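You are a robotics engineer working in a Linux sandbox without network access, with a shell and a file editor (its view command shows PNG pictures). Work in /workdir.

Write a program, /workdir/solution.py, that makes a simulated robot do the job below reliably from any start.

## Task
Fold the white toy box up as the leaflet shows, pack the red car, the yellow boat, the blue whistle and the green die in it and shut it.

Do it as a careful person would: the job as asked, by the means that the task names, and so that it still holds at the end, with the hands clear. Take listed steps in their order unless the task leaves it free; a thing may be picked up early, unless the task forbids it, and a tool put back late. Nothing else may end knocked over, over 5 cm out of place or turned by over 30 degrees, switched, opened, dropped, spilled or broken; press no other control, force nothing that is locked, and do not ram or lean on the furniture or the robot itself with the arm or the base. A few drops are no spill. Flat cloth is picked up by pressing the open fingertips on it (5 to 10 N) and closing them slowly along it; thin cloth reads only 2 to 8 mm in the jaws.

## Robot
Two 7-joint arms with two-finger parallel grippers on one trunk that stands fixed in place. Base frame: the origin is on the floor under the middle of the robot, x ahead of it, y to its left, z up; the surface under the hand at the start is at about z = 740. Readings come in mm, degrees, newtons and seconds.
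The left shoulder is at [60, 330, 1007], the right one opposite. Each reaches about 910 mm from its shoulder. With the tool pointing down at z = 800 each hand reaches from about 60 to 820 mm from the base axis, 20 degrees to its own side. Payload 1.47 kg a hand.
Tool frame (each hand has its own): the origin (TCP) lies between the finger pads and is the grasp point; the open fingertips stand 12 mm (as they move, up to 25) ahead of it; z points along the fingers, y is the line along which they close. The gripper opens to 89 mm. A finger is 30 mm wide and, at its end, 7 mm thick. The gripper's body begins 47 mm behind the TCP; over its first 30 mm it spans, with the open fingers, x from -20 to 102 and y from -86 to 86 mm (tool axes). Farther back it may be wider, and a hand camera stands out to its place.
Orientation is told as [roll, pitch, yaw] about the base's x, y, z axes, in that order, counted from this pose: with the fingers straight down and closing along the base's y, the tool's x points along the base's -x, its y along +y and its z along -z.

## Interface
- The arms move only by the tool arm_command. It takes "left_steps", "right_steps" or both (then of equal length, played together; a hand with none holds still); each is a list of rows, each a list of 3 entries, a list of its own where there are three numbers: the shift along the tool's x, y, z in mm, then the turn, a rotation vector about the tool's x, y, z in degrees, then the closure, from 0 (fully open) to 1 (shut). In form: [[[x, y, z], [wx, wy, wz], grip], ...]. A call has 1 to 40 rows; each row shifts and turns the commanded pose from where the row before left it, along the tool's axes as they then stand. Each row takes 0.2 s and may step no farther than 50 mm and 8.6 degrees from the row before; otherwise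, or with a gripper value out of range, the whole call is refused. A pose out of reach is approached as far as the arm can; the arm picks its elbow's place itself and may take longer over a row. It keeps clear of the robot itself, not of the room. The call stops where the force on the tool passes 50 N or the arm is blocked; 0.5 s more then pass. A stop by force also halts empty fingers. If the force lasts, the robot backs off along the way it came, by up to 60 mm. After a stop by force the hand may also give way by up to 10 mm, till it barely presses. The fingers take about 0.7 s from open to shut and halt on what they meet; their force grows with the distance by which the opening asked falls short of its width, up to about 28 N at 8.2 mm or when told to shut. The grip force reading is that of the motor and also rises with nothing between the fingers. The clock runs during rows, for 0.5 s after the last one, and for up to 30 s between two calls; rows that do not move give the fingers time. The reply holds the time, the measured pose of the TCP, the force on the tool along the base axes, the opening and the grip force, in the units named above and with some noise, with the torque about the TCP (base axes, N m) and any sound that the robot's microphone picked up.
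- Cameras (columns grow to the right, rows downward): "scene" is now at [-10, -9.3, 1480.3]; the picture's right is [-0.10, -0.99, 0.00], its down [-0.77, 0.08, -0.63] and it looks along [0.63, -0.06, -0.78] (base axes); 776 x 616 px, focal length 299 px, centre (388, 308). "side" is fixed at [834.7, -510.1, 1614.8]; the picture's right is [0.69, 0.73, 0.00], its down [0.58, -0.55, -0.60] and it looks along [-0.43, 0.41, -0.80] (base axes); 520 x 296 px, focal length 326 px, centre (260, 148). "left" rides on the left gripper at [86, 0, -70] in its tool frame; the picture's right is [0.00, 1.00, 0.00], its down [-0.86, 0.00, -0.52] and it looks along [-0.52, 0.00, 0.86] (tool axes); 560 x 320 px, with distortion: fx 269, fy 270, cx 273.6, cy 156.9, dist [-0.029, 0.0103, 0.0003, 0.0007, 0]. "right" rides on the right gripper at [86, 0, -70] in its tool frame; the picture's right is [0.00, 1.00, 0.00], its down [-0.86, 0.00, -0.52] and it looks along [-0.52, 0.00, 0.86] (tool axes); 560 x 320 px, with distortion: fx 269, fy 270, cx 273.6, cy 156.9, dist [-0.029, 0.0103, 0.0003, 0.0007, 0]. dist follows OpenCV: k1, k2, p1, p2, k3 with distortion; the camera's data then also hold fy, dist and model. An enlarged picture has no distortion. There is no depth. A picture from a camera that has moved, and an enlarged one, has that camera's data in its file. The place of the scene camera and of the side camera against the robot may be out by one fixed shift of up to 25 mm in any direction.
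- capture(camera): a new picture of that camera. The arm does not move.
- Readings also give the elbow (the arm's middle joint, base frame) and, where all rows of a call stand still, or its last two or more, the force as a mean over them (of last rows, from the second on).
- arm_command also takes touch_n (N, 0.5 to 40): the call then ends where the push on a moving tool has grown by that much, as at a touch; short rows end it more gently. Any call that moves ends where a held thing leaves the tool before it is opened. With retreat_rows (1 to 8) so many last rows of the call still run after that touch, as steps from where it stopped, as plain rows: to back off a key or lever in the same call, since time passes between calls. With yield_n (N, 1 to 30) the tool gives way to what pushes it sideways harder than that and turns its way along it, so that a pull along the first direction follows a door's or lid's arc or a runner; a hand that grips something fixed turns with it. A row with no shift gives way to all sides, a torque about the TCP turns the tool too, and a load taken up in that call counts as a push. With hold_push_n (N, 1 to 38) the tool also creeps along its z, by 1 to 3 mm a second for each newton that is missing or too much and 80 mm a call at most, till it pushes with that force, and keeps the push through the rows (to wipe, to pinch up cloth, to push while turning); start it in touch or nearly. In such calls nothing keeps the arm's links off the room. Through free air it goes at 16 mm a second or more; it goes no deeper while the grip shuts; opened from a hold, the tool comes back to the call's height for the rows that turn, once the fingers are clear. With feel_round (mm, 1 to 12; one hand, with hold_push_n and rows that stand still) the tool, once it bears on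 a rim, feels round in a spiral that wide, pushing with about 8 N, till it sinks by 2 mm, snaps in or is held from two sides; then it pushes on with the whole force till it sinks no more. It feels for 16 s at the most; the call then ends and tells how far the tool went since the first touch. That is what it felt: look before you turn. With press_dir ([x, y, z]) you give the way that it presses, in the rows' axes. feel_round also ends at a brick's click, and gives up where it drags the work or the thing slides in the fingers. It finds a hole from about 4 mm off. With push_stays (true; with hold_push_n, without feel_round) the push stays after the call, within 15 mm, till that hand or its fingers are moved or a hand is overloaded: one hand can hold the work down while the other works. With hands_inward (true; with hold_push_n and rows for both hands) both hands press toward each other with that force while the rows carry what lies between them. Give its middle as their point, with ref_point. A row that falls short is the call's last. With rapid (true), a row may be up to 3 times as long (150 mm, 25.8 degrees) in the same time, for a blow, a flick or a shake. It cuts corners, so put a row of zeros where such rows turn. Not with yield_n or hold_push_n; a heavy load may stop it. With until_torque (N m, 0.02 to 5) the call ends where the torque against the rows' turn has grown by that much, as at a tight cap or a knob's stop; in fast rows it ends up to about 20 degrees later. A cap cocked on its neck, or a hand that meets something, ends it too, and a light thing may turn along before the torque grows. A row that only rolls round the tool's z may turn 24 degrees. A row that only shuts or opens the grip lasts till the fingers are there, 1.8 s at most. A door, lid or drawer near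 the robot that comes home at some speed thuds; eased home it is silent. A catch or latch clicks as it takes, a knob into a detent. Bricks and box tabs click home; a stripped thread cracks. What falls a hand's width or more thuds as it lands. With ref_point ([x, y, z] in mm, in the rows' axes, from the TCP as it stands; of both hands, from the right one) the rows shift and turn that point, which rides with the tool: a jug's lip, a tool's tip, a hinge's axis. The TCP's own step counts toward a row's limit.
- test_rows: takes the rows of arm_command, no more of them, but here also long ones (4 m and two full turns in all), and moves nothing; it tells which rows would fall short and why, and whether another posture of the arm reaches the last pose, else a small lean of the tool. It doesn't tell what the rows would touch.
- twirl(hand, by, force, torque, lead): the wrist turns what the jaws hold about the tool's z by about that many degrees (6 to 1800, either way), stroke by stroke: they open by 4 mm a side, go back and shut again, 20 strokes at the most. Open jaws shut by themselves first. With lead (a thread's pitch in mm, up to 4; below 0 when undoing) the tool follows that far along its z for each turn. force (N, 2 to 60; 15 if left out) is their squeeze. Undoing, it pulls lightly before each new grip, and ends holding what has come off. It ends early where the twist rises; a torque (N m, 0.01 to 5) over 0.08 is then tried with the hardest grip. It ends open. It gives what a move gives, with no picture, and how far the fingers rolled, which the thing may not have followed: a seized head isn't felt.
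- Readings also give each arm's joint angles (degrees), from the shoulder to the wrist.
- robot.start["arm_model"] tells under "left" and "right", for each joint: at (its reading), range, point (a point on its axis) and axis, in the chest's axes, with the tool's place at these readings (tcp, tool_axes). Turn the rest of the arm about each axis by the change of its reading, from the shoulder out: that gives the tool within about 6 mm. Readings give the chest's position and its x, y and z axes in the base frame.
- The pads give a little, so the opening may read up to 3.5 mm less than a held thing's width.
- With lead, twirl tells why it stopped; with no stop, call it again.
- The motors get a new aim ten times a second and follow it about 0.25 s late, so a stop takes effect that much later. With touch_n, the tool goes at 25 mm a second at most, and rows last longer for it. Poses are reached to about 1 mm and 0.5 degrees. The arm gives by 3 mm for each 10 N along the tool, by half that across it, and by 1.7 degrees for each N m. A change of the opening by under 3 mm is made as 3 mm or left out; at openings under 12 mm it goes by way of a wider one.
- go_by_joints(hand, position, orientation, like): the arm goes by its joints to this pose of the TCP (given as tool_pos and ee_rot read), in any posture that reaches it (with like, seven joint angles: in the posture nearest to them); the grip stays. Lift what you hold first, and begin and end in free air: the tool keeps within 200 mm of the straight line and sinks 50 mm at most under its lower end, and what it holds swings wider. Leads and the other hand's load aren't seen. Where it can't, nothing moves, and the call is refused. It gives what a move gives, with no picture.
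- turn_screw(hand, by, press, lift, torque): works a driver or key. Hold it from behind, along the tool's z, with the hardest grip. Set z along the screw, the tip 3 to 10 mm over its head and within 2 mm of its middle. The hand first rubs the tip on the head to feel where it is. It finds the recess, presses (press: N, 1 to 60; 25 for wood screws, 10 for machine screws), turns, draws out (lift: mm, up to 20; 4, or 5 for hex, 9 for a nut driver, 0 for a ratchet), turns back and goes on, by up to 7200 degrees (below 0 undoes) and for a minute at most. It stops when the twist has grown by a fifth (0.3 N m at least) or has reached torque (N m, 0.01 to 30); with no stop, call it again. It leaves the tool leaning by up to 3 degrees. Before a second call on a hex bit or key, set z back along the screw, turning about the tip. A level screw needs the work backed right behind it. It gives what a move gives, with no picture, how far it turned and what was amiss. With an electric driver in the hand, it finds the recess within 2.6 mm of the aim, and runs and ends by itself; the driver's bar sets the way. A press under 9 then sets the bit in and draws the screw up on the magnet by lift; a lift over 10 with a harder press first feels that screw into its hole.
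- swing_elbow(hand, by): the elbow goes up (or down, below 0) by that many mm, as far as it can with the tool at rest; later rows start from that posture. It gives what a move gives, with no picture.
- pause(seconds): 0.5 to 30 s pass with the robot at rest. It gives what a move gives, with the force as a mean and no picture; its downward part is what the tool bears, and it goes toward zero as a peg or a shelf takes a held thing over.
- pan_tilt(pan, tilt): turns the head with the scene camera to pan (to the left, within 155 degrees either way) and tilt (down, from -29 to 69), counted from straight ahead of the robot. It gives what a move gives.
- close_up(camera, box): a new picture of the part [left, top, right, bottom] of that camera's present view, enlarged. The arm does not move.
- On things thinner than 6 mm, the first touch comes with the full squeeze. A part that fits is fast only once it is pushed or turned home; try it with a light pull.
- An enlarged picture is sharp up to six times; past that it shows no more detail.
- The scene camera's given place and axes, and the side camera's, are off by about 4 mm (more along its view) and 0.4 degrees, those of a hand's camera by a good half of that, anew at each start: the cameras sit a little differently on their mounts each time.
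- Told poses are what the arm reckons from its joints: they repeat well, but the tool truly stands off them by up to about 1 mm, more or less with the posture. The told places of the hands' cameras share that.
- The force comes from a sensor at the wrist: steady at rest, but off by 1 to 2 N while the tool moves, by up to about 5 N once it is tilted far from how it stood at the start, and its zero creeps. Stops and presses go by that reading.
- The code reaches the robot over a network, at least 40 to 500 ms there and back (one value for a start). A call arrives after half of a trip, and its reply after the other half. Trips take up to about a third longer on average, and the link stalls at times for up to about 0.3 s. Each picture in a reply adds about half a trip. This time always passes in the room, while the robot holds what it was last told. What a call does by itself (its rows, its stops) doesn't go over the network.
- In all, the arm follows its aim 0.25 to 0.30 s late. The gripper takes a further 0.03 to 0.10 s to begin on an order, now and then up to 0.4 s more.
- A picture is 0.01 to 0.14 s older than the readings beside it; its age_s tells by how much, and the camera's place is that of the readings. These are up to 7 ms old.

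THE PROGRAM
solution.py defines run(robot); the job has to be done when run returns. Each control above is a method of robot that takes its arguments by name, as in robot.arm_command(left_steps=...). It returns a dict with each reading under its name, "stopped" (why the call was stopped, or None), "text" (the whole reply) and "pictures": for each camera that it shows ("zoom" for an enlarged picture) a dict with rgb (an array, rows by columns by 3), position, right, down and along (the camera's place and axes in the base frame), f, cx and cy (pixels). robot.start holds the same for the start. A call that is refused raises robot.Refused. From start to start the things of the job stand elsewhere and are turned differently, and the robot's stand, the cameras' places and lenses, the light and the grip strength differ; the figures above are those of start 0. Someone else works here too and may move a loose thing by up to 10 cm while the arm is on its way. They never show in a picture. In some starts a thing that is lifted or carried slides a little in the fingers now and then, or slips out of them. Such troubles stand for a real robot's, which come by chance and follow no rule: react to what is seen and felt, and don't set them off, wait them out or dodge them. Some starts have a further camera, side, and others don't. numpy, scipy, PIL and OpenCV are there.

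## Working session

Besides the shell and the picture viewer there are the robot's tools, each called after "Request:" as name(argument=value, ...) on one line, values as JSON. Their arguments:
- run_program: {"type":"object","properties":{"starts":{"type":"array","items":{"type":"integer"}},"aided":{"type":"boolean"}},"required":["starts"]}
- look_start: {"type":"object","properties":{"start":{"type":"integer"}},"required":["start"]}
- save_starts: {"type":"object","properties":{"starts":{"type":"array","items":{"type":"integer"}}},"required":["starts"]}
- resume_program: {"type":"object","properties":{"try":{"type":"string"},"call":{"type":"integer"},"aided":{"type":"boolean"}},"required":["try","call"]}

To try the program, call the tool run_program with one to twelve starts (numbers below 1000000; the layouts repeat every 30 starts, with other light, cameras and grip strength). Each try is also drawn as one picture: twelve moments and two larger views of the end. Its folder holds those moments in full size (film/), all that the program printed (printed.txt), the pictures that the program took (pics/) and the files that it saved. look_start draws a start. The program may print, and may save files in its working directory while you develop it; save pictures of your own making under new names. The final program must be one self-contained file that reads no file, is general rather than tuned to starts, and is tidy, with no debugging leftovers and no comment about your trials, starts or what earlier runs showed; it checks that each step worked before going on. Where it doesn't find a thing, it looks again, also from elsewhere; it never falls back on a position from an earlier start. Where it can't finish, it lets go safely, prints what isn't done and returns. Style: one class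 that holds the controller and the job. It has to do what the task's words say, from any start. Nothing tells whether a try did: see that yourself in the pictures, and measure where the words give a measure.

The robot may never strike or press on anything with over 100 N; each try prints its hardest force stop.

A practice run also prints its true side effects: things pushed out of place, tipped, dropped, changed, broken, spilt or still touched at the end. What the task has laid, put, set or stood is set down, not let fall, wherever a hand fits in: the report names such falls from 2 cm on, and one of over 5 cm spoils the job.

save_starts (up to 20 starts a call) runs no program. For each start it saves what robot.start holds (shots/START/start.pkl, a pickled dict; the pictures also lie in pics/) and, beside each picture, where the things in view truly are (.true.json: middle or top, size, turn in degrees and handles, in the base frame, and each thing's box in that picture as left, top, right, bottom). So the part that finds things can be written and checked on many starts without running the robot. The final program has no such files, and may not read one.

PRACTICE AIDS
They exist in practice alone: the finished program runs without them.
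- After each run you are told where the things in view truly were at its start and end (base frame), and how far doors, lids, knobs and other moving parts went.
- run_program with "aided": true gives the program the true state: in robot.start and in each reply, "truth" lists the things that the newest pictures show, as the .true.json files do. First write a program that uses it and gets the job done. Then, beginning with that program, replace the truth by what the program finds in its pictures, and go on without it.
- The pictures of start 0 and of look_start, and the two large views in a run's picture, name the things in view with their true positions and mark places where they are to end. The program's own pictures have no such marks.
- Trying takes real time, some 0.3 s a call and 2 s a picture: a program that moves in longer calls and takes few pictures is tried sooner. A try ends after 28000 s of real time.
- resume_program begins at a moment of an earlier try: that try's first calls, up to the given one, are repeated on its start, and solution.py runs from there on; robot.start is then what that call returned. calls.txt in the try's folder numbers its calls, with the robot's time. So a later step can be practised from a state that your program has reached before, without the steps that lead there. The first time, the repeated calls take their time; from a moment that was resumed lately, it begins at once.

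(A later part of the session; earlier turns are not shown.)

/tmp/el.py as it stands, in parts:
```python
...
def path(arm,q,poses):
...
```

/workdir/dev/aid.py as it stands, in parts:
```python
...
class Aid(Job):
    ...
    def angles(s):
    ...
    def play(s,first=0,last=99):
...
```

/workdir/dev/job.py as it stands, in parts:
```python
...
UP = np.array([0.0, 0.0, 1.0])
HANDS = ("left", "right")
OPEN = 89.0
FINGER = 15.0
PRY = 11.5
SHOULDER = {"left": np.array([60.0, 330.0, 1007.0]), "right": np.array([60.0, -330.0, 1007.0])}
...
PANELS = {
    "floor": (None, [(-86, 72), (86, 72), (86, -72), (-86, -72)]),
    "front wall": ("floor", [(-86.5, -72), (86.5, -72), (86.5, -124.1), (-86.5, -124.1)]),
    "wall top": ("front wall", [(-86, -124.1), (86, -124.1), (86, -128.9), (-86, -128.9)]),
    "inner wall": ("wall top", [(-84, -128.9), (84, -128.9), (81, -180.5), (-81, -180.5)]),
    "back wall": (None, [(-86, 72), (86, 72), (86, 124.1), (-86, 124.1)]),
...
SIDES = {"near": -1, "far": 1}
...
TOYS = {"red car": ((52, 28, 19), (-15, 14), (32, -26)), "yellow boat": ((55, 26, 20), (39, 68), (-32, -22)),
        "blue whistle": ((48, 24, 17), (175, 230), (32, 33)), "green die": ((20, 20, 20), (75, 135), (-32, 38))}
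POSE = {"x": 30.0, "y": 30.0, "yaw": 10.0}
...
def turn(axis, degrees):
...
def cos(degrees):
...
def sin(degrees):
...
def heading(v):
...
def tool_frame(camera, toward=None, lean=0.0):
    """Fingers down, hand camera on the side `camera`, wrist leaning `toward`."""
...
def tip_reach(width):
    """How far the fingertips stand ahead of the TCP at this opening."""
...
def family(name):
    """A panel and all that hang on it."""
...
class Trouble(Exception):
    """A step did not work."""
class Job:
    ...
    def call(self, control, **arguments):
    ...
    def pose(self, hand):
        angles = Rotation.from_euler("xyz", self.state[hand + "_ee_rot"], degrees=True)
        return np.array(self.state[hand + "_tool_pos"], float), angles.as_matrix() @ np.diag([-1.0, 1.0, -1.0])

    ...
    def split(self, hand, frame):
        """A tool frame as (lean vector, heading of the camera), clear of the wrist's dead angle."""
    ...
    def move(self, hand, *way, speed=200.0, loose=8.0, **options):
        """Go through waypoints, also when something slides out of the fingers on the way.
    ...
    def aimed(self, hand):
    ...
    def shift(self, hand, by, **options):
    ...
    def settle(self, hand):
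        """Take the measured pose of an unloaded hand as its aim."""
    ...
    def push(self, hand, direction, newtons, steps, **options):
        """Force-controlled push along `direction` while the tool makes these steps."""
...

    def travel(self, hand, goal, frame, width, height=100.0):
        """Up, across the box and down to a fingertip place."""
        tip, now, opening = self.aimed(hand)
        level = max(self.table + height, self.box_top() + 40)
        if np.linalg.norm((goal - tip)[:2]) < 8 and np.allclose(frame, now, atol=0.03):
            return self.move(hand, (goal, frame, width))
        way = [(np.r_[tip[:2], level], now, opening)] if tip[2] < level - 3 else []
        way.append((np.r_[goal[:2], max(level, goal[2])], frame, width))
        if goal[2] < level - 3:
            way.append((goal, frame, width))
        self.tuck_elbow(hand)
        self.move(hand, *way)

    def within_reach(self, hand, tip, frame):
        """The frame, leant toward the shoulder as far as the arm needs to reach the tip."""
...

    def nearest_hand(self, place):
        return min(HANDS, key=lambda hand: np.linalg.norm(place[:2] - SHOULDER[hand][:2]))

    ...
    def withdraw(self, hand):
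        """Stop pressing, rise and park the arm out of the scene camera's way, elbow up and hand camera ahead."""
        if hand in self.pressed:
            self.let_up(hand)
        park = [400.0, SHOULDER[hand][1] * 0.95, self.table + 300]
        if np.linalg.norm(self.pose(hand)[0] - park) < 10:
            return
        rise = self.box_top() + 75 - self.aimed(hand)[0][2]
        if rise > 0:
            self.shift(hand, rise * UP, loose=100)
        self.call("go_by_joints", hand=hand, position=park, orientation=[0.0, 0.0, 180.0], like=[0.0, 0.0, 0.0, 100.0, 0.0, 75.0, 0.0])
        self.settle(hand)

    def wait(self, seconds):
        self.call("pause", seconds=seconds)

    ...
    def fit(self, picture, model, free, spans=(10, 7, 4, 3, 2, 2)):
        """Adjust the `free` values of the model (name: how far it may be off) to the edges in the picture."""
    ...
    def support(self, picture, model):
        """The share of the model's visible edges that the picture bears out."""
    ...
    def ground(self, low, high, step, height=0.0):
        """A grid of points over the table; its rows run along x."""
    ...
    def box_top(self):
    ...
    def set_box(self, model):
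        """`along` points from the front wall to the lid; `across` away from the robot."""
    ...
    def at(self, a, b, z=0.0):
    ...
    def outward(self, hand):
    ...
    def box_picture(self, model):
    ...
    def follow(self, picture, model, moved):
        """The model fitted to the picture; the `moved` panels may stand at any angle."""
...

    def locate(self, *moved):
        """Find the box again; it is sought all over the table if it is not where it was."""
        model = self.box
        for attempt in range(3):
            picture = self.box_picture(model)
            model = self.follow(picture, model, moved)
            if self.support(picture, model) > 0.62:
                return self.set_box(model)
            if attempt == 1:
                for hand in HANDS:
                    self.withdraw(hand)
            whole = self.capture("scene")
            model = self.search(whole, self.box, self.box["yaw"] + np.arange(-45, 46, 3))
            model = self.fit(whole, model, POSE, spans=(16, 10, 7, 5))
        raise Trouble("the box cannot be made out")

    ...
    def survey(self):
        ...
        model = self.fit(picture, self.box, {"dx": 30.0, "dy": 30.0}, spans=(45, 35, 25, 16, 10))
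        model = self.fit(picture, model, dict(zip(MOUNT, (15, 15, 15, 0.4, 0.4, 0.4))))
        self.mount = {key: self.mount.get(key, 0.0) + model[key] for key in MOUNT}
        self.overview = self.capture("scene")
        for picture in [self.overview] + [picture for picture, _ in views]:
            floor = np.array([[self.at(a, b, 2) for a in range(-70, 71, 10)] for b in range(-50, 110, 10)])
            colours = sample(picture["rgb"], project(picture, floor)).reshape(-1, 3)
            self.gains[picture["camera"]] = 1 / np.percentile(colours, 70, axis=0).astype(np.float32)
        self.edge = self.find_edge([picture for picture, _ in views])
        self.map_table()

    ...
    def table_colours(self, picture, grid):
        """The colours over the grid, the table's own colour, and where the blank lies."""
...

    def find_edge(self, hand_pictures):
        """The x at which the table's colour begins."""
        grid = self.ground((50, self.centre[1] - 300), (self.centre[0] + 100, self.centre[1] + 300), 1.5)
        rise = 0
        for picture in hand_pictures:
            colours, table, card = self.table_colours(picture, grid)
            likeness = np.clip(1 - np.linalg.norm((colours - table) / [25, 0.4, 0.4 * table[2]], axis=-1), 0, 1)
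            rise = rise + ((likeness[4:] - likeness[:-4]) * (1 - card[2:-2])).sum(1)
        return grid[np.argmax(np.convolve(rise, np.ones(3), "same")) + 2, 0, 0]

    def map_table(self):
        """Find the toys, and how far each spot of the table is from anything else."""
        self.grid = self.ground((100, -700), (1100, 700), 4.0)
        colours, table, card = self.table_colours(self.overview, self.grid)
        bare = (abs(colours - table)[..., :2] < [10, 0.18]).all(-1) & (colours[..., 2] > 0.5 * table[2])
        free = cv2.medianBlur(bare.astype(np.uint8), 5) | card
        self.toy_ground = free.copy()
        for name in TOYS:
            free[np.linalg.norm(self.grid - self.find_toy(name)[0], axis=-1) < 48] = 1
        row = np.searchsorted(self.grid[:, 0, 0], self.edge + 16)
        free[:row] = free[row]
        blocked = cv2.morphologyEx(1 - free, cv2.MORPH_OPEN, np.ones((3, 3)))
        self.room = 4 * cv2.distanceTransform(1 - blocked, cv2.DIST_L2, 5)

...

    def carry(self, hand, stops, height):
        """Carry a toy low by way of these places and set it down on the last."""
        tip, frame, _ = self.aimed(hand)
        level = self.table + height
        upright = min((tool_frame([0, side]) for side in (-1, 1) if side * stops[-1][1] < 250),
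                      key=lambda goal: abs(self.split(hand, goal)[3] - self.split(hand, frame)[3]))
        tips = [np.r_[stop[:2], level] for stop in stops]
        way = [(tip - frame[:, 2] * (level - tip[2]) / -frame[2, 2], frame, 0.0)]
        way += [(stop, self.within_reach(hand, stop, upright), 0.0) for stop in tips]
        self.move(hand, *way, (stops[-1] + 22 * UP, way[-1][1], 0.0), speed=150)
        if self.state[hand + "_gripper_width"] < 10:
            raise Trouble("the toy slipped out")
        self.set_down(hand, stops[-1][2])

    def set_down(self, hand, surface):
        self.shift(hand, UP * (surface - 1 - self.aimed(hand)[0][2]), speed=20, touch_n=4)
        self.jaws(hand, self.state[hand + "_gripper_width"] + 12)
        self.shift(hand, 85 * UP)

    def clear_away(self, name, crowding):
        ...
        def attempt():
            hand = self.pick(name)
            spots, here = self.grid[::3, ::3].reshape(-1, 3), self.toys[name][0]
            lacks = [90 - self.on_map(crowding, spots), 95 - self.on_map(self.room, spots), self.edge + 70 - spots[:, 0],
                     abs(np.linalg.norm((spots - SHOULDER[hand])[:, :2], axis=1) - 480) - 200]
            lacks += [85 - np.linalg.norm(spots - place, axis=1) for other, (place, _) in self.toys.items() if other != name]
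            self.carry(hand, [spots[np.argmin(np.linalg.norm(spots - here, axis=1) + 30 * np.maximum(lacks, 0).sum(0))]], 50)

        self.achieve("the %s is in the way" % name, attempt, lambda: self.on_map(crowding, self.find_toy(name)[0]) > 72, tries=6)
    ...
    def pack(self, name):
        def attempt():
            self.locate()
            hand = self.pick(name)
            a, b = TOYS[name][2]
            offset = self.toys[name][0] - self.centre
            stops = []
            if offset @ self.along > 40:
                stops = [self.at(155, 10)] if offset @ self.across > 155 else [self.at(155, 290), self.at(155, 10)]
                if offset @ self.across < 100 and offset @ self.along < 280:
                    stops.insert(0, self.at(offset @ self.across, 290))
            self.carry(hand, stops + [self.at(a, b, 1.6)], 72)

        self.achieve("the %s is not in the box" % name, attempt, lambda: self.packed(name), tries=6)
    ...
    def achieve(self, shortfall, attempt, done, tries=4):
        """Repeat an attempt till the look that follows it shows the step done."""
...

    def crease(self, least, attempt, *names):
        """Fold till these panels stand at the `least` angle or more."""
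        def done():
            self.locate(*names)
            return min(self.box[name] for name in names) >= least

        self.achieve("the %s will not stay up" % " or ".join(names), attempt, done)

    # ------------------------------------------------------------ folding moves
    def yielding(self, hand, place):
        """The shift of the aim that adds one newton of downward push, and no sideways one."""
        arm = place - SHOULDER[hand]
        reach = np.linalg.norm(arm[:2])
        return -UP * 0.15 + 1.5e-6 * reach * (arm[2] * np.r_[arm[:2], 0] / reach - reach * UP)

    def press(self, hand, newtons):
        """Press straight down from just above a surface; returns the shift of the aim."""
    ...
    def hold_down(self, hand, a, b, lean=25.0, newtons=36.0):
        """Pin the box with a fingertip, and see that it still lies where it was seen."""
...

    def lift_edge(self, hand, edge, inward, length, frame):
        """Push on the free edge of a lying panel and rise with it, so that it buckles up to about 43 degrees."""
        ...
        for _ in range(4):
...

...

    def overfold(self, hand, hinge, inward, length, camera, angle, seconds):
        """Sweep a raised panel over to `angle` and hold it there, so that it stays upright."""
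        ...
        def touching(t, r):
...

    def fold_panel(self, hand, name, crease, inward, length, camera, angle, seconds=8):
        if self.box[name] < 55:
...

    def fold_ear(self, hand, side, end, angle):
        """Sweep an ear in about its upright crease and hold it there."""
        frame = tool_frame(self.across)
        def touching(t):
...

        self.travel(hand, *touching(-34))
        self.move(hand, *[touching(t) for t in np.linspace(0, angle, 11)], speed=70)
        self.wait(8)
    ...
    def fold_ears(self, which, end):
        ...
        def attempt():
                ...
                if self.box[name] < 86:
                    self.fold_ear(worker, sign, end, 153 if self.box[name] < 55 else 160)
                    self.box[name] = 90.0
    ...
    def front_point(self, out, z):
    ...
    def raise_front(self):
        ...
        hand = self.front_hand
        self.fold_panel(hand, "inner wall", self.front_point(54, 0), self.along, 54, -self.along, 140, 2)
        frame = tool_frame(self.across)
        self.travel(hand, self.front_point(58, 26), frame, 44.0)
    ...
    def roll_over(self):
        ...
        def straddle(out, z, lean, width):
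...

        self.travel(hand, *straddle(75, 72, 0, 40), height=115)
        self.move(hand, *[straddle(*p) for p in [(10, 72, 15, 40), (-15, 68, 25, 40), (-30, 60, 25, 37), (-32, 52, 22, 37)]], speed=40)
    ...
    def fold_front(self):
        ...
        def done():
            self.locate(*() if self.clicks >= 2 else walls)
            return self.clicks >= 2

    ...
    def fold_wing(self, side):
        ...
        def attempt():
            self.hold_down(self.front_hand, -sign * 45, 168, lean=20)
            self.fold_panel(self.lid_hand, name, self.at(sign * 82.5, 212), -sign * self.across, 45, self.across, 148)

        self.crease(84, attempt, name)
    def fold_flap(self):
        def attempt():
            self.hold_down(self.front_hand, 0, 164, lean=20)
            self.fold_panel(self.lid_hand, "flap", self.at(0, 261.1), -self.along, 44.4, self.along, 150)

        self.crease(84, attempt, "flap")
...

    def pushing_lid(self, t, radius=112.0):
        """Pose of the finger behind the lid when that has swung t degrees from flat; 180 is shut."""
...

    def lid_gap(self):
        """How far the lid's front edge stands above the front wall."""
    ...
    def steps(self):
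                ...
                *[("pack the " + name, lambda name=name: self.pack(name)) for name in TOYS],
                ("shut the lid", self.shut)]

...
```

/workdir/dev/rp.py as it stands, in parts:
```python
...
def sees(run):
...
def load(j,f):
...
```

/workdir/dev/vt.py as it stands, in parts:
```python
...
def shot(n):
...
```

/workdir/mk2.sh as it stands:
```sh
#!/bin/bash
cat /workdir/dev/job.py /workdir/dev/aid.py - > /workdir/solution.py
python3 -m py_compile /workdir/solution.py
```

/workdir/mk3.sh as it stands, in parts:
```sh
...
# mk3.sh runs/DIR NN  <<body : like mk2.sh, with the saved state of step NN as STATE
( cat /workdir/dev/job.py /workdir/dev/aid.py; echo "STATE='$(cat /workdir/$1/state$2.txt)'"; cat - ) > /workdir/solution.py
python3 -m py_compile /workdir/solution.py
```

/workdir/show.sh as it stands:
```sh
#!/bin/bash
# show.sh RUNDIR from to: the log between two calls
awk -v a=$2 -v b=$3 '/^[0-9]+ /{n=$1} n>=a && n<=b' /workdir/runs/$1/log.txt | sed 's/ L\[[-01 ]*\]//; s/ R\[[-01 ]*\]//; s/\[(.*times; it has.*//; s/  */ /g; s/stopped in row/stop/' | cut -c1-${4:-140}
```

```bash
cd /workdir; ./show.sh 059_start5 338 362 150 | sed "s/\[('hardest.*//"; cat > /tmp/h.py <<'EOF'
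import sys; sys.path.insert(0,'/workdir/dev')
from vt import *
for n in range(20):
    j,st,T=shot(n); b=T['white toy box']
    j.set_box({**j.box,'x':b['centre'][0],'y':b['centre'][1],'yaw':b['yaw']+90})
    o=''
    for holder in HANDS:
        worker=HANDS[holder=='left']; end=j.outward(holder)@j.along
        h=j.at(50,40*end,8); F=j.within_reach(holder,h,tool_frame(j.across,j.outward(holder),25)); wh=h-271*F[:,2]
        w0=j.at(-157,-20*end,0)+271*UP; w1=j.at(-52,-20*end,20)+271*UP
        def seg(a,b): return np.linspace(a,b,30)[:,:2]
        gap=min(np.linalg.norm(seg(SHOULDER[holder],wh)[:,None]-seg(SHOULDER[worker],w)[None],axis=-1).min() for w in(w0,w1))
        o+=' | hold %s: lean %2.0f reach %3.0f work %3.0f gap %3.0f'%(holder[0],np.degrees(np.arccos(-F[2,2])),np.linalg.norm(wh-SHOULDER[holder]),np.linalg.norm(w1-SHOULDER[worker]),gap)
    print('%2d'%n,j.centre[:2].astype(int),'%4.0f'%heading(j.across),j.nearest_hand(j.centre)[0],o)
EOF
python3 /tmp/h.py
```

```text
345 655s r[116.3 403.5 93.2] w49.6 e336 
 TOY 346 right yellow boat misfit 0.14 [ 689.3 -348.5] err[-0.7 8.5 5.4]
347 656s r[120.8 400.2 30.8] w49.6 e337 
348 658s r[120.4 400.1 3. ] w49.6 e337 
349 660s r[120.2 400.1 0.9] w0.0 e337 
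Trying again: the fingers missed the yellow boat
350 661s r[120.2 400.1 0.2] w12.0 e337 
351 662s r[119.5 400.4 60.2] w12.0 e338 
352 664s r[120.4 400.3 222.5] w12.0 e338 
353 666s go_by_joints r[-169.1 362.7 276.4] w12.0 e329 
 TOY 355 scene yellow boat misfit 0.33 [ 711. -432.2] err[-5. 5.8 -5.5]
 SEE 356 scene 0.92 [565.3 50.7 270.5] err[-0.7 1.7 0.5] fw=89 top=90 in=90 bw=35 flap=88 ns=92 nfe=90 nbe=87 nw=90 fs=90 ffe=90 fbe=87 fw_=88
 TOY 358 scene yellow boat misfit 0.34 [ 710.9 -432.3] err[-5.1 5.7 -1.8]
359 671s r[135.1 462.7 94.4] w50.0 e337 
 TOY 360 right yellow boat misfit 0.23 [ 716.1 -427.9] err[ 0.1 10.1 -4.4]
361 673s r[146.2 473.9 35.4] w50.0 e340 R[-1 0 2] 
362 674s r[146.2 481.3 7.4] w50.0 e343 
 0 [565 -50]  -34 r  | hold l: lean 25 reach 692 work 538 gap 135 | hold r: lean 25 reach 477 work 580 gap 202
 1 [557  73]   -1 l  | hold l: lean 25 reach 559 work 588 gap 189 | hold r: lean 25 reach 598 work 505 gap 201
 2 [606  -5]  -32 r  | hold l: lean 25 reach 700 work 595 gap 125 | hold r: lean 25 reach 534 work 590 gap 202
 3 [623  91]  -37 l  | hold l: lean 25 reach 703 work 671 gap  72 | hold r: lean 25 reach 576 work 567 gap 202
 4 [528 -16]   -5 r  | hold l: lean 25 reach 567 work 511 gap 195 | hold r: lean 25 reach 528 work 528 gap 200
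 5 [627  62]   -8 l  | hold l: lean 25 reach 650 work 638 gap 179 | hold r: lean 25 reach 639 work 572 gap 202
 6 [565  76]   16 l  | hold l: lean 25 reach 519 work 593 gap 202 | hold r: lean 25 reach 655 work 514 gap 188
 7 [596  38]    0 l  | hold l: lean 25 reach 602 work 597 gap 193 | hold r: lean 25 reach 624 work 556 gap 199
 8 [591 186]  -21 l  | hold l: lean 25 reach 633 work 702 gap  96 | hold r: lean 25 reach 631 work 502 gap 202
 9 [499  52]    6 l  | hold l: lean 25 reach 488 work 529 gap 199 | hold r: lean 25 reach 556 work 467 gap 198
10 [590 180]  -29 l  | hold l: lean 25 reach 650 work 703 gap  69 | hold r: lean 25 reach 610 work 506 gap 202
11 [526  55]   30 l  | hold l: lean 25 reach 448 work 551 gap 202 | hold r: lean 25 reach 648 work 500 gap 157
12 [553  47]    9 l  | hold l: lean 25 reach 533 work 566 gap 200 | hold r: lean 25 reach 612 work 516 gap 193
13 [416 -34]   20 r  | hold l: lean 25 reach 404 work 408 gap 202 | hold r: lean 25 reach 486 work 472 gap 175
14 [615  82]   -1 l  | hold l: lean 25 reach 615 work 638 gap 187 | hold r: lean 25 reach 655 work 553 gap 201
15 [661  72]  -19 l  | hold l: lean 25 reach 702 work 677 gap 143 | hold r: lean 25 reach 644 work 601 gap 202
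16 [612  48]   -3 l  | hold l: lean 25 reach 624 work 616 gap 189 | hold r: lean 25 reach 634 work 565 gap 201
17 [554 -29]   10 r  | hold l: lean 25 reach 553 work 523 gap 202 | hold r: lean 25 reach 592 work 561 gap 183
18 [642 101]  -22 l  | hold l: lean 25 reach 694 work 681 gap 122 | hold r: lean 25 reach 631 work 574 gap 202
19 [556 162]    9 l  | hold l: lean 25 reach 521 work 645 gap 189 | hold r: lean 25 reach 667 work 469 gap 200
```

```bash
cd /workdir; cat > /tmp/ed.py <<'EOF'
s=open('/workdir/dev/job.py').read()
def rep(a,b,n=1):
    global s
    assert s.count(a)==n,(s.count(a),a)
    s=s.replace(a,b)
def cut(start,end,new):
    global s
    i=s.index(start); k=s.index(end,i); assert s.count(start)==1,start
    s=s[:i]+new+s[k:]
def save(): open('/workdir/dev/job.py','w').write(s)
EOF
cat > /tmp/p1.py <<'EOF'
exec(open('/tmp/ed.py').read())
cut('    def travel(self','    def nearest_hand','''    def rise(self, hand):
        """Go up clear of the box. Returns the height that is clear of it."""
        level = self.box_top() + 85
        if self.aimed(hand)[0][2] < level - 5:
            self.shift(hand, (level - self.aimed(hand)[0][2]) * UP, loose=100)
        return level

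    def fly(self, hand, tip, frame):
        """Go through free air by the joints, which leaves the elbow up and not swung out."""
        place = tip - frame[:, 2] * tip_reach(self.width[hand])
        side, arm = np.sign(SHOULDER[hand][1]), heading(place - 250 * frame[:, 2] - SHOULDER[hand])
        reply = self.call("go_by_joints", hand=hand, position=place.tolist(),
                          orientation=Rotation.from_matrix(frame @ DOWNWARD).as_euler("xyz", degrees=True).tolist(),
                          like=[-side * arm, 0.0, 0.0, 100.0, 0.0, 75.0, side * (self.split(hand, frame)[3] - arm)])
        self.settle(hand)
        if reply["stopped"]:
            raise Trouble("the %s hand did not get there: %s" % (hand, reply["stopped"]))

    def travel(self, hand, goal, frame, width):
        """Up, across the box and down to a fingertip place, slowing as it comes near."""
        over = np.r_[goal[:2], max(self.rise(hand), goal[2])]
        self.fly(hand, over, self.within_reach(hand, over, frame))
        way = [(goal + height * UP, frame, width) for height in (50, 14, 4, 0) if goal[2] + height <= over[2]]
        self.move(hand, (*self.aimed(hand)[:2], width), *way)

    def within_reach(self, hand, tip, frame):
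        """The frame, leant as far as needed to reach the tip with the wrist no farther out than the shoulder."""
        side = np.sign(SHOULDER[hand][1])
        for _ in range(22):
            wrist = tip - 271 * frame[:, 2] - SHOULDER[hand]
            if np.linalg.norm(wrist) > 705:
                frame = turn(np.cross(UP, SHOULDER[hand] - tip), 2) @ frame
            elif side * wrist[1] > 5:
                frame = turn([side, 0, 0], 2) @ frame
        return frame

''')
rep('np.diag([-1.0, 1.0, -1.0])','DOWNWARD')
rep('HANDS = (','DOWNWARD = np.diag([-1.0, 1.0, -1.0])\nHANDS = (')
cut('        park = [400.0','    def wait','''        park = np.array([400.0, SHOULDER[hand][1] * 0.95, self.table + 280])
        if np.linalg.norm(self.tip(hand) - park) > 20:
            self.rise(hand)
            self.fly(hand, park, tool_frame([1, 0]))

''')
rep("out of the scene camera's way, elbow up and hand camera ahead.","out of the scene camera's way.")
rep("self.travel(hand, *straddle(75, 72, 0, 40), height=115)","self.travel(hand, *straddle(75, 72, 0, 40))")
# edge
cut('    def find_edge','    def map_table','''    def find_edge(self):
        """The x at which the table's colour begins."""
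        grid = self.ground((50, -450), (self.centre[0] + 100, 450), 1.5)
        colours, table, card = self.table_colours(self.overview, grid)
        likeness = np.clip(1 - np.linalg.norm((colours - table) / [25, 0.4, 0.4 * table[2]], axis=-1), 0, 1)
        rise = ((likeness[4:] - likeness[:-4]) * (1 - card[2:-2])).sum(1)
        return grid[np.argmax(np.convolve(rise, np.ones(3), "same")) + 2, 0, 0]

''')
rep("self.find_edge([picture for picture, _ in views])","self.find_edge()")
# guesses
cut('    def locate(self','            if self.support(picture, model) > 0.62','''    def likeliest(self, picture, model, names, guesses):
        """The best fit that begins at one of these sets of angles."""
        free = {**POSE, **dict.fromkeys(names, 12.0)}
        models = [self.fit(picture, {**model, **dict(zip(names, guess))}, free, spans=(20, 14, 10, 7, 4, 3, 2, 2)) for guess in guesses]
        return max(models, key=lambda model: self.support(picture, model))

    def locate(self, *moved, guesses=()):
        """Find the box again; it is sought all over the table if it is not where it was."""
        model = self.box
        for attempt in range(3):
            picture = self.box_picture(model)
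            model = self.likeliest(picture, model, moved, guesses) if guesses else self.follow(picture, model, moved)
''')
# carry
cut('    def carry(self','    def set_down','''    def carry(self, hand, stops, height, camera):
        """Carry a toy low by way of these places and set it down on the last."""
        tip, frame, _ = self.aimed(hand)
        level = self.table + height
        tips = [np.r_[stop[:2], level] for stop in stops]
        way = [(tip - frame[:, 2] * (level - tip[2]) / -frame[2, 2], frame, 0.0)]
        way += [(stop, self.within_reach(hand, stop, tool_frame(camera)), 0.0) for stop in tips]
        self.move(hand, *way, (stops[-1] + 22 * UP, way[-1][1], 0.0), speed=150)
        if self.state[hand + "_gripper_width"] < 10:
            raise Trouble("the toy slipped out")
        self.set_down(hand, stops[-1][2])

''')
rep('''            self.carry(hand, [spots[np.argmin(np.linalg.norm(spots - here, axis=1) + 30 * np.maximum(lacks, 0).sum(0))]], 50)
''','''            spot = spots[np.argmin(np.linalg.norm(spots - here, axis=1) + 30 * np.maximum(lacks, 0).sum(0))]
            self.carry(hand, [spot], 50, self.aim[hand][1][:, 0])
''')
rep('''            self.carry(hand, stops + [self.at(a, b, 1.6)], 72)
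''','''            # Turning the camera toward the arm's own side draws the elbow in; the other way would swing it out.
            side = np.sign(SHOULDER[hand][1])
            camera = [0, side if side * self.split(hand, self.aim[hand][1])[3] > -45 else -side]
            self.carry(hand, stops + [self.at(a, b, 1.6)], 72, camera)
''')
# pry
cut('    def lift_edge','    def overfold','''    def lift_edge(self, hand, crease, inward, length, frame, angle):
        """Push on the free edge of a low panel and rise with it, so that it buckles up to about 43 degrees."""
        start = crease - inward * (length * cos(angle) + FINGER + 4) + max(length * sin(angle) - 7, 3) * UP
        self.travel(hand, start, frame, 0.0)
        for _ in range(4):
            idle = self.force(hand)
            if angle < 10:
                self.press(hand, 3)
            self.push(hand, inward, PRY, [np.zeros(3)] * 9)
            if self.ride_up(hand, inward, length, idle, self.tip(hand)[2] - (start[2] - self.table - 3)):
                return
            self.settle(hand)
            self.move(hand, (np.r_[start[:2], self.tip(hand)[2] + 4] - inward * 3, frame, 0.0),
                      (start + 4 * UP, frame, 0.0), (start, frame, 0.0), speed=80)
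        raise Trouble("a panel keeps slipping off the finger")

    def ride_up(self, hand, inward, length, idle, ground):
        """Follow the arc of a panel's edge with a steady push. False if the edge slips off."""
        while True:
            force, height = self.force(hand) - idle, max(self.tip(hand)[2] - ground, 0)
            if height > 0.62 * length:
                return -force @ inward > 1.5
            if -force @ inward < 2:
                return False
            heights = height + (np.linspace(0, min(9, 0.68 * length - height), 5) if height > 1 else np.array([0, 2.5]))
            runs = np.sqrt(length ** 2 - height ** 2) - np.sqrt(length ** 2 - heights ** 2)
            firmer = np.clip(0.3 * (PRY * (1 - height / length) + force @ inward), -1.5, 1.5) + (0.2 * force[2] * inward[0] if height <= 1 else 0)
            tip, frame, width = self.aimed(hand)
            self.move(hand, *[(tip + (z - height) * UP + (run + firmer) * inward, frame, width)
                              for z, run in zip(heights[1:], runs[1:])], speed=30, loose=40)

    def pry(self, hand, crease, inward, length, camera, angle):
        """Raise a low panel past upright."""
        frame = tool_frame(camera)
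        self.lift_edge(hand, crease, inward, length, frame, angle)
        self.move(hand, *[(crease - inward * (FINGER + length * cos(t)) + UP * (length * sin(t) - 5), frame, 0.0)
                          for t in (58, 70, 82, 94, 104)], speed=50, loose=15)
        self.move(hand, (crease - inward * (0.45 * length + FINGER) + UP * (length - 8), frame, 0.0),
                  (crease - inward * (length + FINGER) + UP * 0.65 * length, frame, 0.0), speed=100, loose=15)
        self.settle(hand)

''')
cut('    def fold_panel','    def fold_ear(','''    def fold_panel(self, hand, now, crease, inward, length, camera, angle, seconds=8):
        """Fold a panel that stands at `now` degrees, by way of `angle`, so that it stays upright."""
        if now < 40:
            self.pry(hand, crease, inward, length, camera, now)
        else:
            self.travel(hand, crease - inward * (length + FINGER) + UP * 0.35 * length, tool_frame(camera), 0.0)
        self.overfold(hand, crease, inward, length, camera, angle + 5 * (now > 70), seconds)

    def fold_side(self, side):
        name, sign = side + " side", SIDES[side]

        def attempt():
            holder = HANDS[int(self.across[1] < 0)] if side == "near" else self.lid_hand
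            worker, end = HANDS[holder == "left"], self.outward(holder) @ self.along
            if -8 < self.at(sign * 138.3, -20 * end)[0] - self.edge < 15 and self.box[name] < 10:
                self.hold_down(holder, 0, 50, lean=0, newtons=10)
                self.push(holder, -UP, 10, [np.array([-4.0, 0, 0])] * 9)
                self.pressed[holder] = np.zeros(3)
                return self.set_box({**self.box, "x": self.box["x"] - 26})
            self.hold_down(holder, -sign * 50, 40 * end)
            self.fold_panel(worker, self.box[name], self.at(sign * 86, -20 * end), -sign * self.across, 52.3, self.across, 152)
            self.box.update(zip(family(name), (88.0, -12.0, -12.0)))

        self.crease(82, attempt, name, loose=family(name)[1:])

''')
cut('    def crease(self','    # ------------------------------------------------------------ folding','''    def crease(self, least, attempt, *names, loose=()):
        """Fold till these panels stand at the `least` angle or more; the `loose` ones may move with them."""
        def done():
            self.locate(*names, *loose)
            return min(self.box[name] for name in names) >= least

        self.achieve("the %s will not stay up" % " or ".join(names), attempt, done, tries=5)

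''')
rep('''    def fold_ear(self, hand, side, end, angle):
        """Sweep an ear in about its upright crease and hold it there."""''','''    def fold_ear(self, hand, side, end, now):
        """Sweep an ear that stands at `now` degrees in about its upright crease and hold it there."""''')
rep('''        self.travel(hand, *touching(-34))
        self.move(hand, *[touching(t) for t in np.linspace(0, angle, 11)], speed=70)''','''        self.travel(hand, *touching(min(now - 20, -30)))
        self.move(hand, *[touching(t) for t in np.linspace(-10, 153 if now < 70 else 160, 12)], speed=70)''')
rep("self.fold_ear(worker, sign, end, 153 if self.box[name] < 55 else 160)","self.fold_ear(worker, sign, end, self.box[name])")
rep('''        self.fold_panel(hand, "inner wall", self.front_point(54, 0), self.along, 54, -self.along, 140, 2)
''','''        self.fold_panel(hand, self.box["wall top"] + self.box["inner wall"], self.front_point(54, 0), self.along, 54, -self.along, 140, 2)
        self.box.update({"wall top": 45.0, "inner wall": 45.0})
''')
rep('''            self.locate(*() if self.clicks >= 2 else walls)
''','''            self.locate(*walls, guesses=[(90, 90, 90)] if self.clicks >= 2 else [(0, 0, 0), (0, 40, 40), (52, 50, 50), (90, 90, 90)])
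''')
rep('''            self.fold_panel(self.lid_hand, name, self.at(sign * 82.5, 212), -sign * self.across, 45, self.across, 148)
''','''            self.fold_panel(self.lid_hand, self.box[name], self.at(sign * 82.5, 212), -sign * self.across, 45, self.across, 148)
            self.box[name] = 88.0
''')
rep('''            self.fold_panel(self.lid_hand, "flap", self.at(0, 261.1), -self.along, 44.4, self.along, 150)
''','''            self.fold_panel(self.lid_hand, self.box["flap"], self.at(0, 261.1), -self.along, 44.4, self.along, 150)
            self.box["flap"] = 88.0
''')
cut('    def pushing_lid','    def lid_gap','''    def pushing_lid(self, wall, lid, radius):
        """Pose of the finger behind the lid, `radius` from its crease, with the back wall and the lid at these angles."""
        t = wall + lid
        frame = tool_frame(self.along, self.along, np.clip((180 - t) / 2, 0, 20))
        out, normal = self.along * cos(t) + UP * sin(t), self.along * sin(t) - UP * cos(t)
        hinge = self.at(0, 72 + 52.1 * cos(wall), 0.8 + 52.1 * sin(wall))
        corner = hinge + 137 * out + (137 - radius) * frame[:, 2] if t < 70 else hinge + radius * out
        return corner + 0.8 * normal + FINGER * frame[:, 0] - 20 * self.across, frame, 0.0

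    def shut_lid(self):
        """Swing the lid over while a fingertip on the front wall holds the box and guides the flap in; then press it home."""
        worker, holder = self.lid_hand, self.front_hand
        wall, lid = self.box["back wall"], self.box["lid"]
        if lid < 20:
            way = [(t, 0, 112) for t in range(20, 81, 15)] + [(90, t, 112) for t in range(5, 51, 15)]
        else:
            # A lid that is already bent is pushed low down, so that the back wall stands up before the wings come down.
            way = [(wall - 10, lid, 35), (70, 35, 30), (90, 30, 30), (90, 42, 60), (90, 52, 95)]
        way += [(90, t, 112) for t in range(56, 81, 6)]
        frame = tool_frame(-self.along, -self.along, 20)
        self.travel(holder, self.at(20, -64, 59) + FINGER * frame[:, 0], frame, 0.0)
        self.pressed[holder] = self.press(holder, 20)
        tip, frame, width = self.pushing_lid(*way[0])
        self.travel(worker, tip + 25 * self.along, frame, width)
        self.move(worker, *[self.pushing_lid(*state) for state in way], speed=70)
        self.withdraw(holder)
        self.move(worker, self.pushing_lid(90, 85, 118), self.pushing_lid(90, 89, 128), speed=30)
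        self.press_lid()

    def press_lid(self):
        """From just over the lid's front edge, press till the flap is in to its end."""
        hand = self.lid_hand
        self.shift(hand, (self.table + 46.5 - self.aimed(hand)[0][2]) * UP, speed=20, loose=12)
        self.wait(15)
        self.shift(hand, 25 * UP, speed=20)
        self.wait(5)

    def shut(self):
        def attempt():
            if self.lid_gap() > 15:
                return self.shut_lid()
            self.travel(self.lid_hand, self.at(0, -52, 75), tool_frame(self.across), 0.0)
            self.press_lid()

        def done():
            self.locate("back wall", "lid", guesses=[(88, 91), (48, 48), (42, 24), (36, 0)])
            return self.lid_gap() < 4

        self.achieve("the lid is not shut", attempt, done)

''')
rep('''                ("shut the lid", self.shut)]''','''                ("see that all toys are still in the box", lambda: [self.pack(name) for name in TOYS]),
                ("shut the lid", self.shut)]''')
save()
EOF
python3 /tmp/p1.py; cat > /tmp/s3.py <<'EOF'
import sys; sys.path.insert(0,'/workdir/dev')
from rp import *
for run in ['059_start%d'%i for i in (0,2,5,6,8)]:
    j,S=sees(run); last=None
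    for s in S:
        if s['step'] in(5,15) and s['parked'] and abs(s['model']['x']-500)<200:
            names,g=(('back wall','lid'),[(88, 91), (48, 48), (42, 24), (36, 0)]) if s['step']==15 else (("front wall", "wall top", "inner wall"),[(0, 0, 0), (0, 40, 40), (52, 50, 50), (90, 90, 90)])
            tr={**dict.fromkeys(PANELS,0.),**s['truth']}; key=[round(tr[k]/8) for k in names]
            if key==last: continue
            last=key; p=load(j,s['file']); m=j.likeliest(p,s['model'],names,g)
            print(run,s['n'],[tr[k] for k in names],np.array([m[k] for k in names]),'%.2f'%j.support(p,m),np.array([m[k]-s['model'][k] for k in POSE]))
EOF
time python3 /tmp/s3.py
```

```text
059_start0 171 [0.0, 0.0, 0.0] [ 0.1 -0.7  0.2] 0.99 [-0. -0.  0.]
059_start0 219 [90.0, 90.0, 90.0] [89.5 93.5 90.5] 0.92 [ 0.1 -0.  -0. ]
059_start0 396 [36.0, 0.0] [35.9 -0.3] 0.95 [ 0.3 -0.2 -0.1]
059_start0 413 [90.0, 92.0] [87.6 91.9] 1.00 [ 0.5 -0.5 -0.1]
059_start2 187 [0.0, 0.0, 0.0] [ 0.2 -0.5  0.3] 0.98 [ 0.   0.2 -0. ]
059_start2 236 [90.0, 88.0, 91.0] [89.2 88.3 90.1] 0.91 [-0.1 -0.1  0. ]
059_start2 424 [36.0, 0.0] [36.  -0.3] 0.93 [-0.   0.1  0.1]
059_start2 440 [90.0, 93.0] [87.7 92.5] 1.00 [-0.  -0.4 -0.1]
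059_start5 171 [0.0, 0.0, 0.0] [ 0.9 -0.6 -0.5] 0.99 [-0.2 -0.   0. ]
059_start5 220 [90.0, 90.0, 89.0] [89.1 89.3 90.2] 0.92 [-0.1 -0.   0.1]
059_start5 408 [36.0, 0.0] [36.1 -0.7] 0.93 [ 0.1 -0.4 -0.1]
059_start5 422 [90.0, 48.0] [48.2 48. ] 0.94 [ 0.2 -0.2  0. ]
059_start6 225 [0.0, 0.0, 0.0] [-0.3 -0.2  0.7] 0.98 [-0.   0.1  0. ]
059_start6 272 [90.0, 89.0, 90.0] [89.1 93.3 90.5] 0.91 [-0.1 -0.   0.1]
059_start6 446 [36.0, 0.0] [36.  -0.6] 0.94 [ 0.  -0.3 -0. ]
059_start6 463 [90.0, 92.0] [87.7 91.7] 1.00 [ 0.2 -0.3 -0.1]
059_start8 226 [0.0, 0.0, 0.0] [-0.  -0.5  0.4] 0.99 [ 0.1 -0.  -0. ]
059_start8 272 [90.0, 88.0, 91.0] [89.2 93.6 90.4] 0.92 [-0.1  0.   0.1]
059_start8 451 [36.0, -0.0] [35.3 -0.6] 0.94 [ 0.3 -0.  -0.1]
059_start8 465 [90.0, 50.0] [48.6 45.6] 0.74 [-0.1 -5.8 -0.1]
real	0m26.537s
user	0m26.467s
sys	0m0.221s
```

```bash
cd /workdir; ./mk2.sh <<'EOF'
def body(j): j.play(0,1)
EOF
```

```text
(no output)
```

Request:
run_program(starts=[1,3,9], aided=true)

```text
start 1: the program ran to its end; ended at 192 s after 105 calls; force stops 0; side effects: none; picture: runs/060_start1/film.png
truly, at the start (base frame, mm): white toy box middle [557.0, 73.0, 741.0], turned 179.0 degrees; red car middle [514.0, 417.0, 749.0], turned -73.0 degrees; white toy box inside top [557.0, 72.0, 742.0], turned 179.0 degrees; yellow boat middle [820.0, -345.0, 750.0], turned -41.0 degrees; blue whistle middle [647.0, -408.0, 748.0], turned -94.0 degrees; green die middle [678.0, 366.0, 750.0], turned 95.0 degrees; white toy box inner wall middle [561.0, 227.0, 741.0], turned to -0.0 degrees (shut 90.0, open 0.0); white toy box right front ear middle [448.0, 174.0, 741.0], turned to -0.0 degrees (shut 90.0, open 0.0); white toy box wall top middle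 [560.0, 199.0, 741.0], turned to -0.0 degrees (shut 90.0, open 0.0); white toy box front wall middle [559.0, 171.0, 741.0], turned to -0.0 degrees (shut 90.0, open 0.0); white toy box right lid wing middle [450.0, -121.0, 741.0], turned to 0.0 degrees (shut 90.0, open 0.0); white toy box lid flap middle [550.0, -210.0, 741.0], turned to 0.0 degrees (shut 90.0, open 0.0); white toy box right side middle [445.0, 75.0, 741.0], turned to -0.0 degrees (shut 90.0, open 0.0); white toy box left front ear middle [671.0, 169.0, 741.0], turned to -0.0 degrees (shut 90.0, open 0.0); white toy box lid middle [552.0, -120.0, 741.0], turned to 0.0 degrees (shut 90.0, open 0.0); white toy box right back ear middle [443.0, -22.0, 741.0], turned to 0.0 degrees (shut 90.0, open 0.0)
truly, at the end (base frame, mm): white toy box middle [505.0, 51.0, 741.0], turned -180.0 degrees; red car middle [514.0, 417.0, 749.0], turned -73.0 degrees; white toy box inside top [505.0, 49.0, 742.0], turned -180.0 degrees; yellow boat middle [820.0, -345.0, 750.0], turned -41.0 degrees; blue whistle middle [647.0, -408.0, 748.0], turned -94.0 degrees; green die middle [678.0, 366.0, 750.0], turned 95.0 degrees; white toy box right front ear middle [413.0, 149.0, 766.0], turned to -7.7 degrees (shut 90.0, open 0.0); white toy box lid flap middle [505.0, -232.0, 741.0], turned to 0.0 degrees (shut 90.0, open 0.0); white toy box inner wall middle [505.0, 205.0, 741.0], turned to 0.0 degrees (shut 90.0, open 0.0); white toy box right lid wing middle [402.0, -146.0, 741.0], turned to 0.0 degrees (shut 90.0, open 0.0); white toy box wall top middle [505.0, 177.0, 741.0], turned to -0.0 degrees (shut 90.0, open 0.0); white toy box front wall middle [505.0, 149.0, 741.0], turned to 0.1 degrees (shut 90.0, open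 0.0); white toy box lid middle [505.0, -142.0, 741.0], turned to 0.1 degrees (shut 90.0, open 0.0); white toy box right side middle [417.0, 51.0, 767.0], turned to 86.6 degrees (shut 90.0, open 0.0); white toy box right back ear middle [414.0, -47.0, 767.0], turned to -7.7 degrees (shut 90.0, open 0.0); white toy box left lid wing middle [607.0, -146.0, 741.0], turned to 0.2 degrees (shut 90.0, open 0.0)
truly, parts that move: white toy box inner wall turns from 90 (shut) to 0 (open) degrees: -0 at the start, -0 to -0 on the way, 0 at the end; white toy box right front ear turns from 90 (shut) to 0 (open) degrees: -0 at the start, -20.3 to 0.3 on the way, -7.7 at the end; white toy box wall top turns from 90 (shut) to 0 (open) degrees: -0 at the start, -0 to -0 on the way, -0 at the end; white toy box front wall turns from 90 (shut) to 0 (open) degrees: -0 at the start, -0 to 0.1 on the way, 0.1 at the end; white toy box right lid wing turns from 90 (shut) to 0 (open) degrees: 0 at the start, 0 to 0 on the way, 0 at the end; white toy box lid flap turns from 90 (shut) to 0 (open) degrees: 0 at the start, 0 to 0 on the way, 0 at the end; white toy box right side turns from 90 (shut) to 0 (open) degrees: -0 at the start, -0.1 to 146.4 on the way, 86.6 at the end; white toy box left front ear turns from 90 (shut) to 0 (open) degrees: -0 at the start, -0 to 0.1 on the way, 0.1 at the end
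The box is folded, packed and shut.
ANGLES Rs=86.6 Ls=0.2 fw=0.1 top=-0.0 in=0.0 bw=-0.1 lid=0.1 flap=0.0 Lw=0.2 Rw=0.0 Lfe=0.1 Rfe=-7.7 Lbe=0.2 Rbe=-7.7

start 3: the program ran to its end; ended at 187 s after 143 calls; force stops 0; side effects: none; picture: runs/060_start3/film.png
truly, at the start (base frame, mm): white toy box middle [623.0, 91.0, 741.0], turned 143.0 degrees; red car middle [635.0, 339.0, 749.0], turned 76.0 degrees; white toy box inside top [623.0, 90.0, 742.0], turned 143.0 degrees; yellow boat middle [590.0, -243.0, 750.0], turned -100.0 degrees; blue whistle middle [502.0, -234.0, 748.0], turned 153.0 degrees; green die middle [513.0, 366.0, 750.0], turned -104.0 degrees; white toy box lid flap middle [453.0, -135.0, 741.0], turned to 0.0 degrees (shut 90.0, open 0.0); white toy box lid middle [508.0, -63.0, 741.0], turned to 0.0 degrees (shut 90.0, open 0.0); white toy box right lid wing middle [423.0, -4.0, 741.0], turned to 0.0 degrees (shut 90.0, open 0.0); white toy box left lid wing middle [588.0, -127.0, 741.0], turned to 0.0 degrees (shut 90.0, open 0.0); white toy box back wall middle [564.0, 13.0, 741.0], turned to -0.0 degrees (shut 90.0, open 0.0); white toy box right back ear middle [475.0, 81.0, 741.0], turned to 0.0 degrees (shut 90.0, open 0.0); white toy box left back ear middle [654.0, -54.0, 741.0], turned to 0.0 degrees (shut 90.0, open 0.0); white toy box right side middle [534.0, 159.0, 741.0], turned to -0.0 degrees (shut 90.0, open 0.0); white toy box right front ear middle [593.0, 238.0, 741.0], turned to -0.0 degrees (shut 90.0, open 0.0); white toy box left side middle [713.0, 24.0, 741.0], turned to -0.0 degrees (shut 90.0, open 0.0)
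truly, at the end (base frame, mm): white toy box middle [507.0, 51.0, 741.0], turned 180.0 degrees; red car middle [640.0, 381.0, 749.0], turned 76.0 degrees; white toy box inside top [507.0, 50.0, 742.0], turned 180.0 degrees; yellow boat middle [664.0, -285.0, 750.0], turned -100.0 degrees; blue whistle middle [505.0, -345.0, 748.0], turned 150.0 degrees; green die middle [513.0, 366.0, 750.0], turned -104.0 degrees; white toy box right front ear middle [415.0, 150.0, 766.0], turned to -9.5 degrees (shut 90.0, open 0.0); white toy box lid flap middle [506.0, -232.0, 741.0], turned to 0.0 degrees (shut 90.0, open 0.0); white toy box inner wall middle [507.0, 206.0, 741.0], turned to 0.0 degrees (shut 90.0, open 0.0); white toy box right lid wing middle [404.0, -145.0, 741.0], turned to 0.0 degrees (shut 90.0, open 0.0); white toy box wall top middle [507.0, 178.0, 741.0], turned to 0.0 degrees (shut 90.0, open 0.0); white toy box front wall middle [507.0, 150.0, 741.0], turned to 0.0 degrees (shut 90.0, open 0.0); white toy box lid middle [506.0, -141.0, 741.0], turned to -0.0 degrees (shut 90.0, open 0.0); white toy box right side middle [420.0, 52.0, 767.0], turned to 87.1 degrees (shut 90.0, open 0.0); white toy box right back ear middle [415.0, -45.0, 766.0], turned to -9.5 degrees (shut 90.0, open 0.0); white toy box left lid wing middle [609.0, -145.0, 741.0], turned to 0.2 degrees (shut 90.0, open 0.0)
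truly, parts that move: white toy box lid flap turns from 90 (shut) to 0 (open) degrees: 0 at the start, 0 to 0 on the way, 0 at the end; white toy box lid turns from 90 (shut) to 0 (open) degrees: 0 at the start, -0.2 to 0 on the way, -0 at the end; white toy box right lid wing turns from 90 (shut) to 0 (open) degrees: 0 at the start, 0 to 0 on the way, 0 at the end; white toy box left lid wing turns from 90 (shut) to 0 (open) degrees: 0 at the start, 0 to 0.2 on the way, 0.2 at the end; white toy box back wall turns from 90 (shut) to 0 (open) degrees: -0 at the start, -0 to 0.2 on the way, 0 at the end; white toy box right back ear turns from 90 (shut) to 0 (open) degrees: 0 at the start, -23 to 0.1 on the way, -9.5 at the end; white toy box left back ear turns from 90 (shut) to 0 (open) degrees: 0 at the start, 0 to 0.2 on the way, 0.2 at the end; white toy box right side turns from 90 (shut) to 0 (open) degrees: -0 at the start, -0 to 147.3 on the way, 87.1 at the end
The box is folded, packed and shut.
ANGLES Rs=87.1 Ls=0.2 fw=0.0 top=0.0 in=0.0 bw=0.0 lid=-0.0 flap=0.0 Lw=0.2 Rw=0.0 Lfe=-0.0 Rfe=-9.5 Lbe=0.2 Rbe=-9.5

start 9: the program ran to its end; ended at 216 s after 121 calls; force stops 0; side effects: none; picture: runs/060_start9/film.png
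truly, at the start (base frame, mm): white toy box middle [499.0, 52.0, 741.0], turned 6.0 degrees; red car middle [674.0, 319.0, 749.0], turned 123.0 degrees; white toy box inside top [499.0, 54.0, 742.0], turned 6.0 degrees; yellow boat middle [725.0, -340.0, 750.0], turned 122.0 degrees; blue whistle middle [470.0, -367.0, 748.0], turned -24.0 degrees; green die middle [690.0, 408.0, 750.0], turned -21.0 degrees; white toy box lid middle [479.0, 244.0, 741.0], turned to 0.0 degrees (shut 90.0, open 0.0); white toy box lid flap middle [470.0, 334.0, 741.0], turned to 0.0 degrees (shut 90.0, open 0.0); white toy box left lid wing middle [377.0, 237.0, 741.0], turned to 0.0 degrees (shut 90.0, open 0.0); white toy box back wall middle [489.0, 150.0, 741.0], turned to -0.0 degrees (shut 90.0, open 0.0); white toy box right lid wing middle [581.0, 258.0, 741.0], turned to 0.0 degrees (shut 90.0, open 0.0); white toy box left back ear middle [378.0, 138.0, 741.0], turned to 0.0 degrees (shut 90.0, open 0.0); white toy box right back ear middle [600.0, 161.0, 741.0], turned to 0.0 degrees (shut 90.0, open 0.0); white toy box inner wall middle [514.0, -101.0, 741.0], turned to -0.0 degrees (shut 90.0, open 0.0); white toy box left front ear middle [397.0, -57.0, 741.0], turned to -0.0 degrees (shut 90.0, open 0.0); white toy box wall top middle [511.0, -73.0, 741.0], turned to -0.0 degrees (shut 90.0, open 0.0)
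truly, at the end (base frame, mm): white toy box middle [474.0, -51.0, 741.0], turned 0.0 degrees; red car middle [644.0, 391.0, 749.0], turned 128.0 degrees; white toy box inside top [474.0, -50.0, 742.0], turned 0.0 degrees; yellow boat middle [725.0, -340.0, 750.0], turned 122.0 degrees; blue whistle middle [470.0, -367.0, 748.0], turned -24.0 degrees; green die middle [690.0, 408.0, 750.0], turned -21.0 degrees; white toy box left front ear middle [381.0, -149.0, 766.0], turned to -10.1 degrees (shut 90.0, open 0.0); white toy box lid flap middle [475.0, 232.0, 741.0], turned to 0.0 degrees (shut 90.0, open 0.0); white toy box inner wall middle [473.0, -206.0, 741.0], turned to 0.0 degrees (shut 90.0, open 0.0); white toy box wall top middle [473.0, -178.0, 741.0], turned to -0.0 degrees (shut 90.0, open 0.0); white toy box left lid wing middle [372.0, 146.0, 741.0], turned to 0.0 degrees (shut 90.0, open 0.0); white toy box front wall middle [473.0, -149.0, 741.0], turned to 0.1 degrees (shut 90.0, open 0.0); white toy box lid middle [475.0, 142.0, 741.0], turned to 0.0 degrees (shut 90.0, open 0.0); white toy box left side middle [387.0, -51.0, 767.0], turned to 87.4 degrees (shut 90.0, open 0.0); white toy box left back ear middle [382.0, 46.0, 767.0], turned to -10.0 degrees (shut 90.0, open 0.0); white toy box right lid wing middle [578.0, 144.0, 741.0], turned to 0.1 degrees (shut 90.0, open 0.0)
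truly, parts that move: white toy box lid turns from 90 (shut) to 0 (open) degrees: 0 at the start, -0.2 to 0.1 on the way, 0 at the end; white toy box lid flap turns from 90 (shut) to 0 (open) degrees: 0 at the start, 0 to 0 on the way, 0 at the end; white toy box left lid wing turns from 90 (shut) to 0 (open) degrees: 0 at the start, 0 to 0 on the way, 0 at the end; white toy box back wall turns from 90 (shut) to 0 (open) degrees: -0 at the start, -0.1 to 0.2 on the way, -0.1 at the end; white toy box right lid wing turns from 90 (shut) to 0 (open) degrees: 0 at the start, 0 to 0.1 on the way, 0.1 at the end; white toy box left back ear turns from 90 (shut) to 0 (open) degrees: 0 at the start, -23.7 to 0.1 on the way, -10 at the end; white toy box right back ear turns from 90 (shut) to 0 (open) degrees: 0 at the start, 0 to 0.2 on the way, 0.2 at the end; white toy box inner wall turns from 90 (shut) to 0 (open) degrees: -0 at the start, -0 to -0 on the way, 0 at the end
The box is folded, packed and shut.
ANGLES Rs=0.2 Ls=87.4 fw=0.1 top=-0.0 in=0.0 bw=-0.1 lid=0.0 flap=0.0 Lw=0.0 Rw=0.1 Lfe=-10.1 Rfe=0.2 Lbe=-10.0 Rbe=0.2
```

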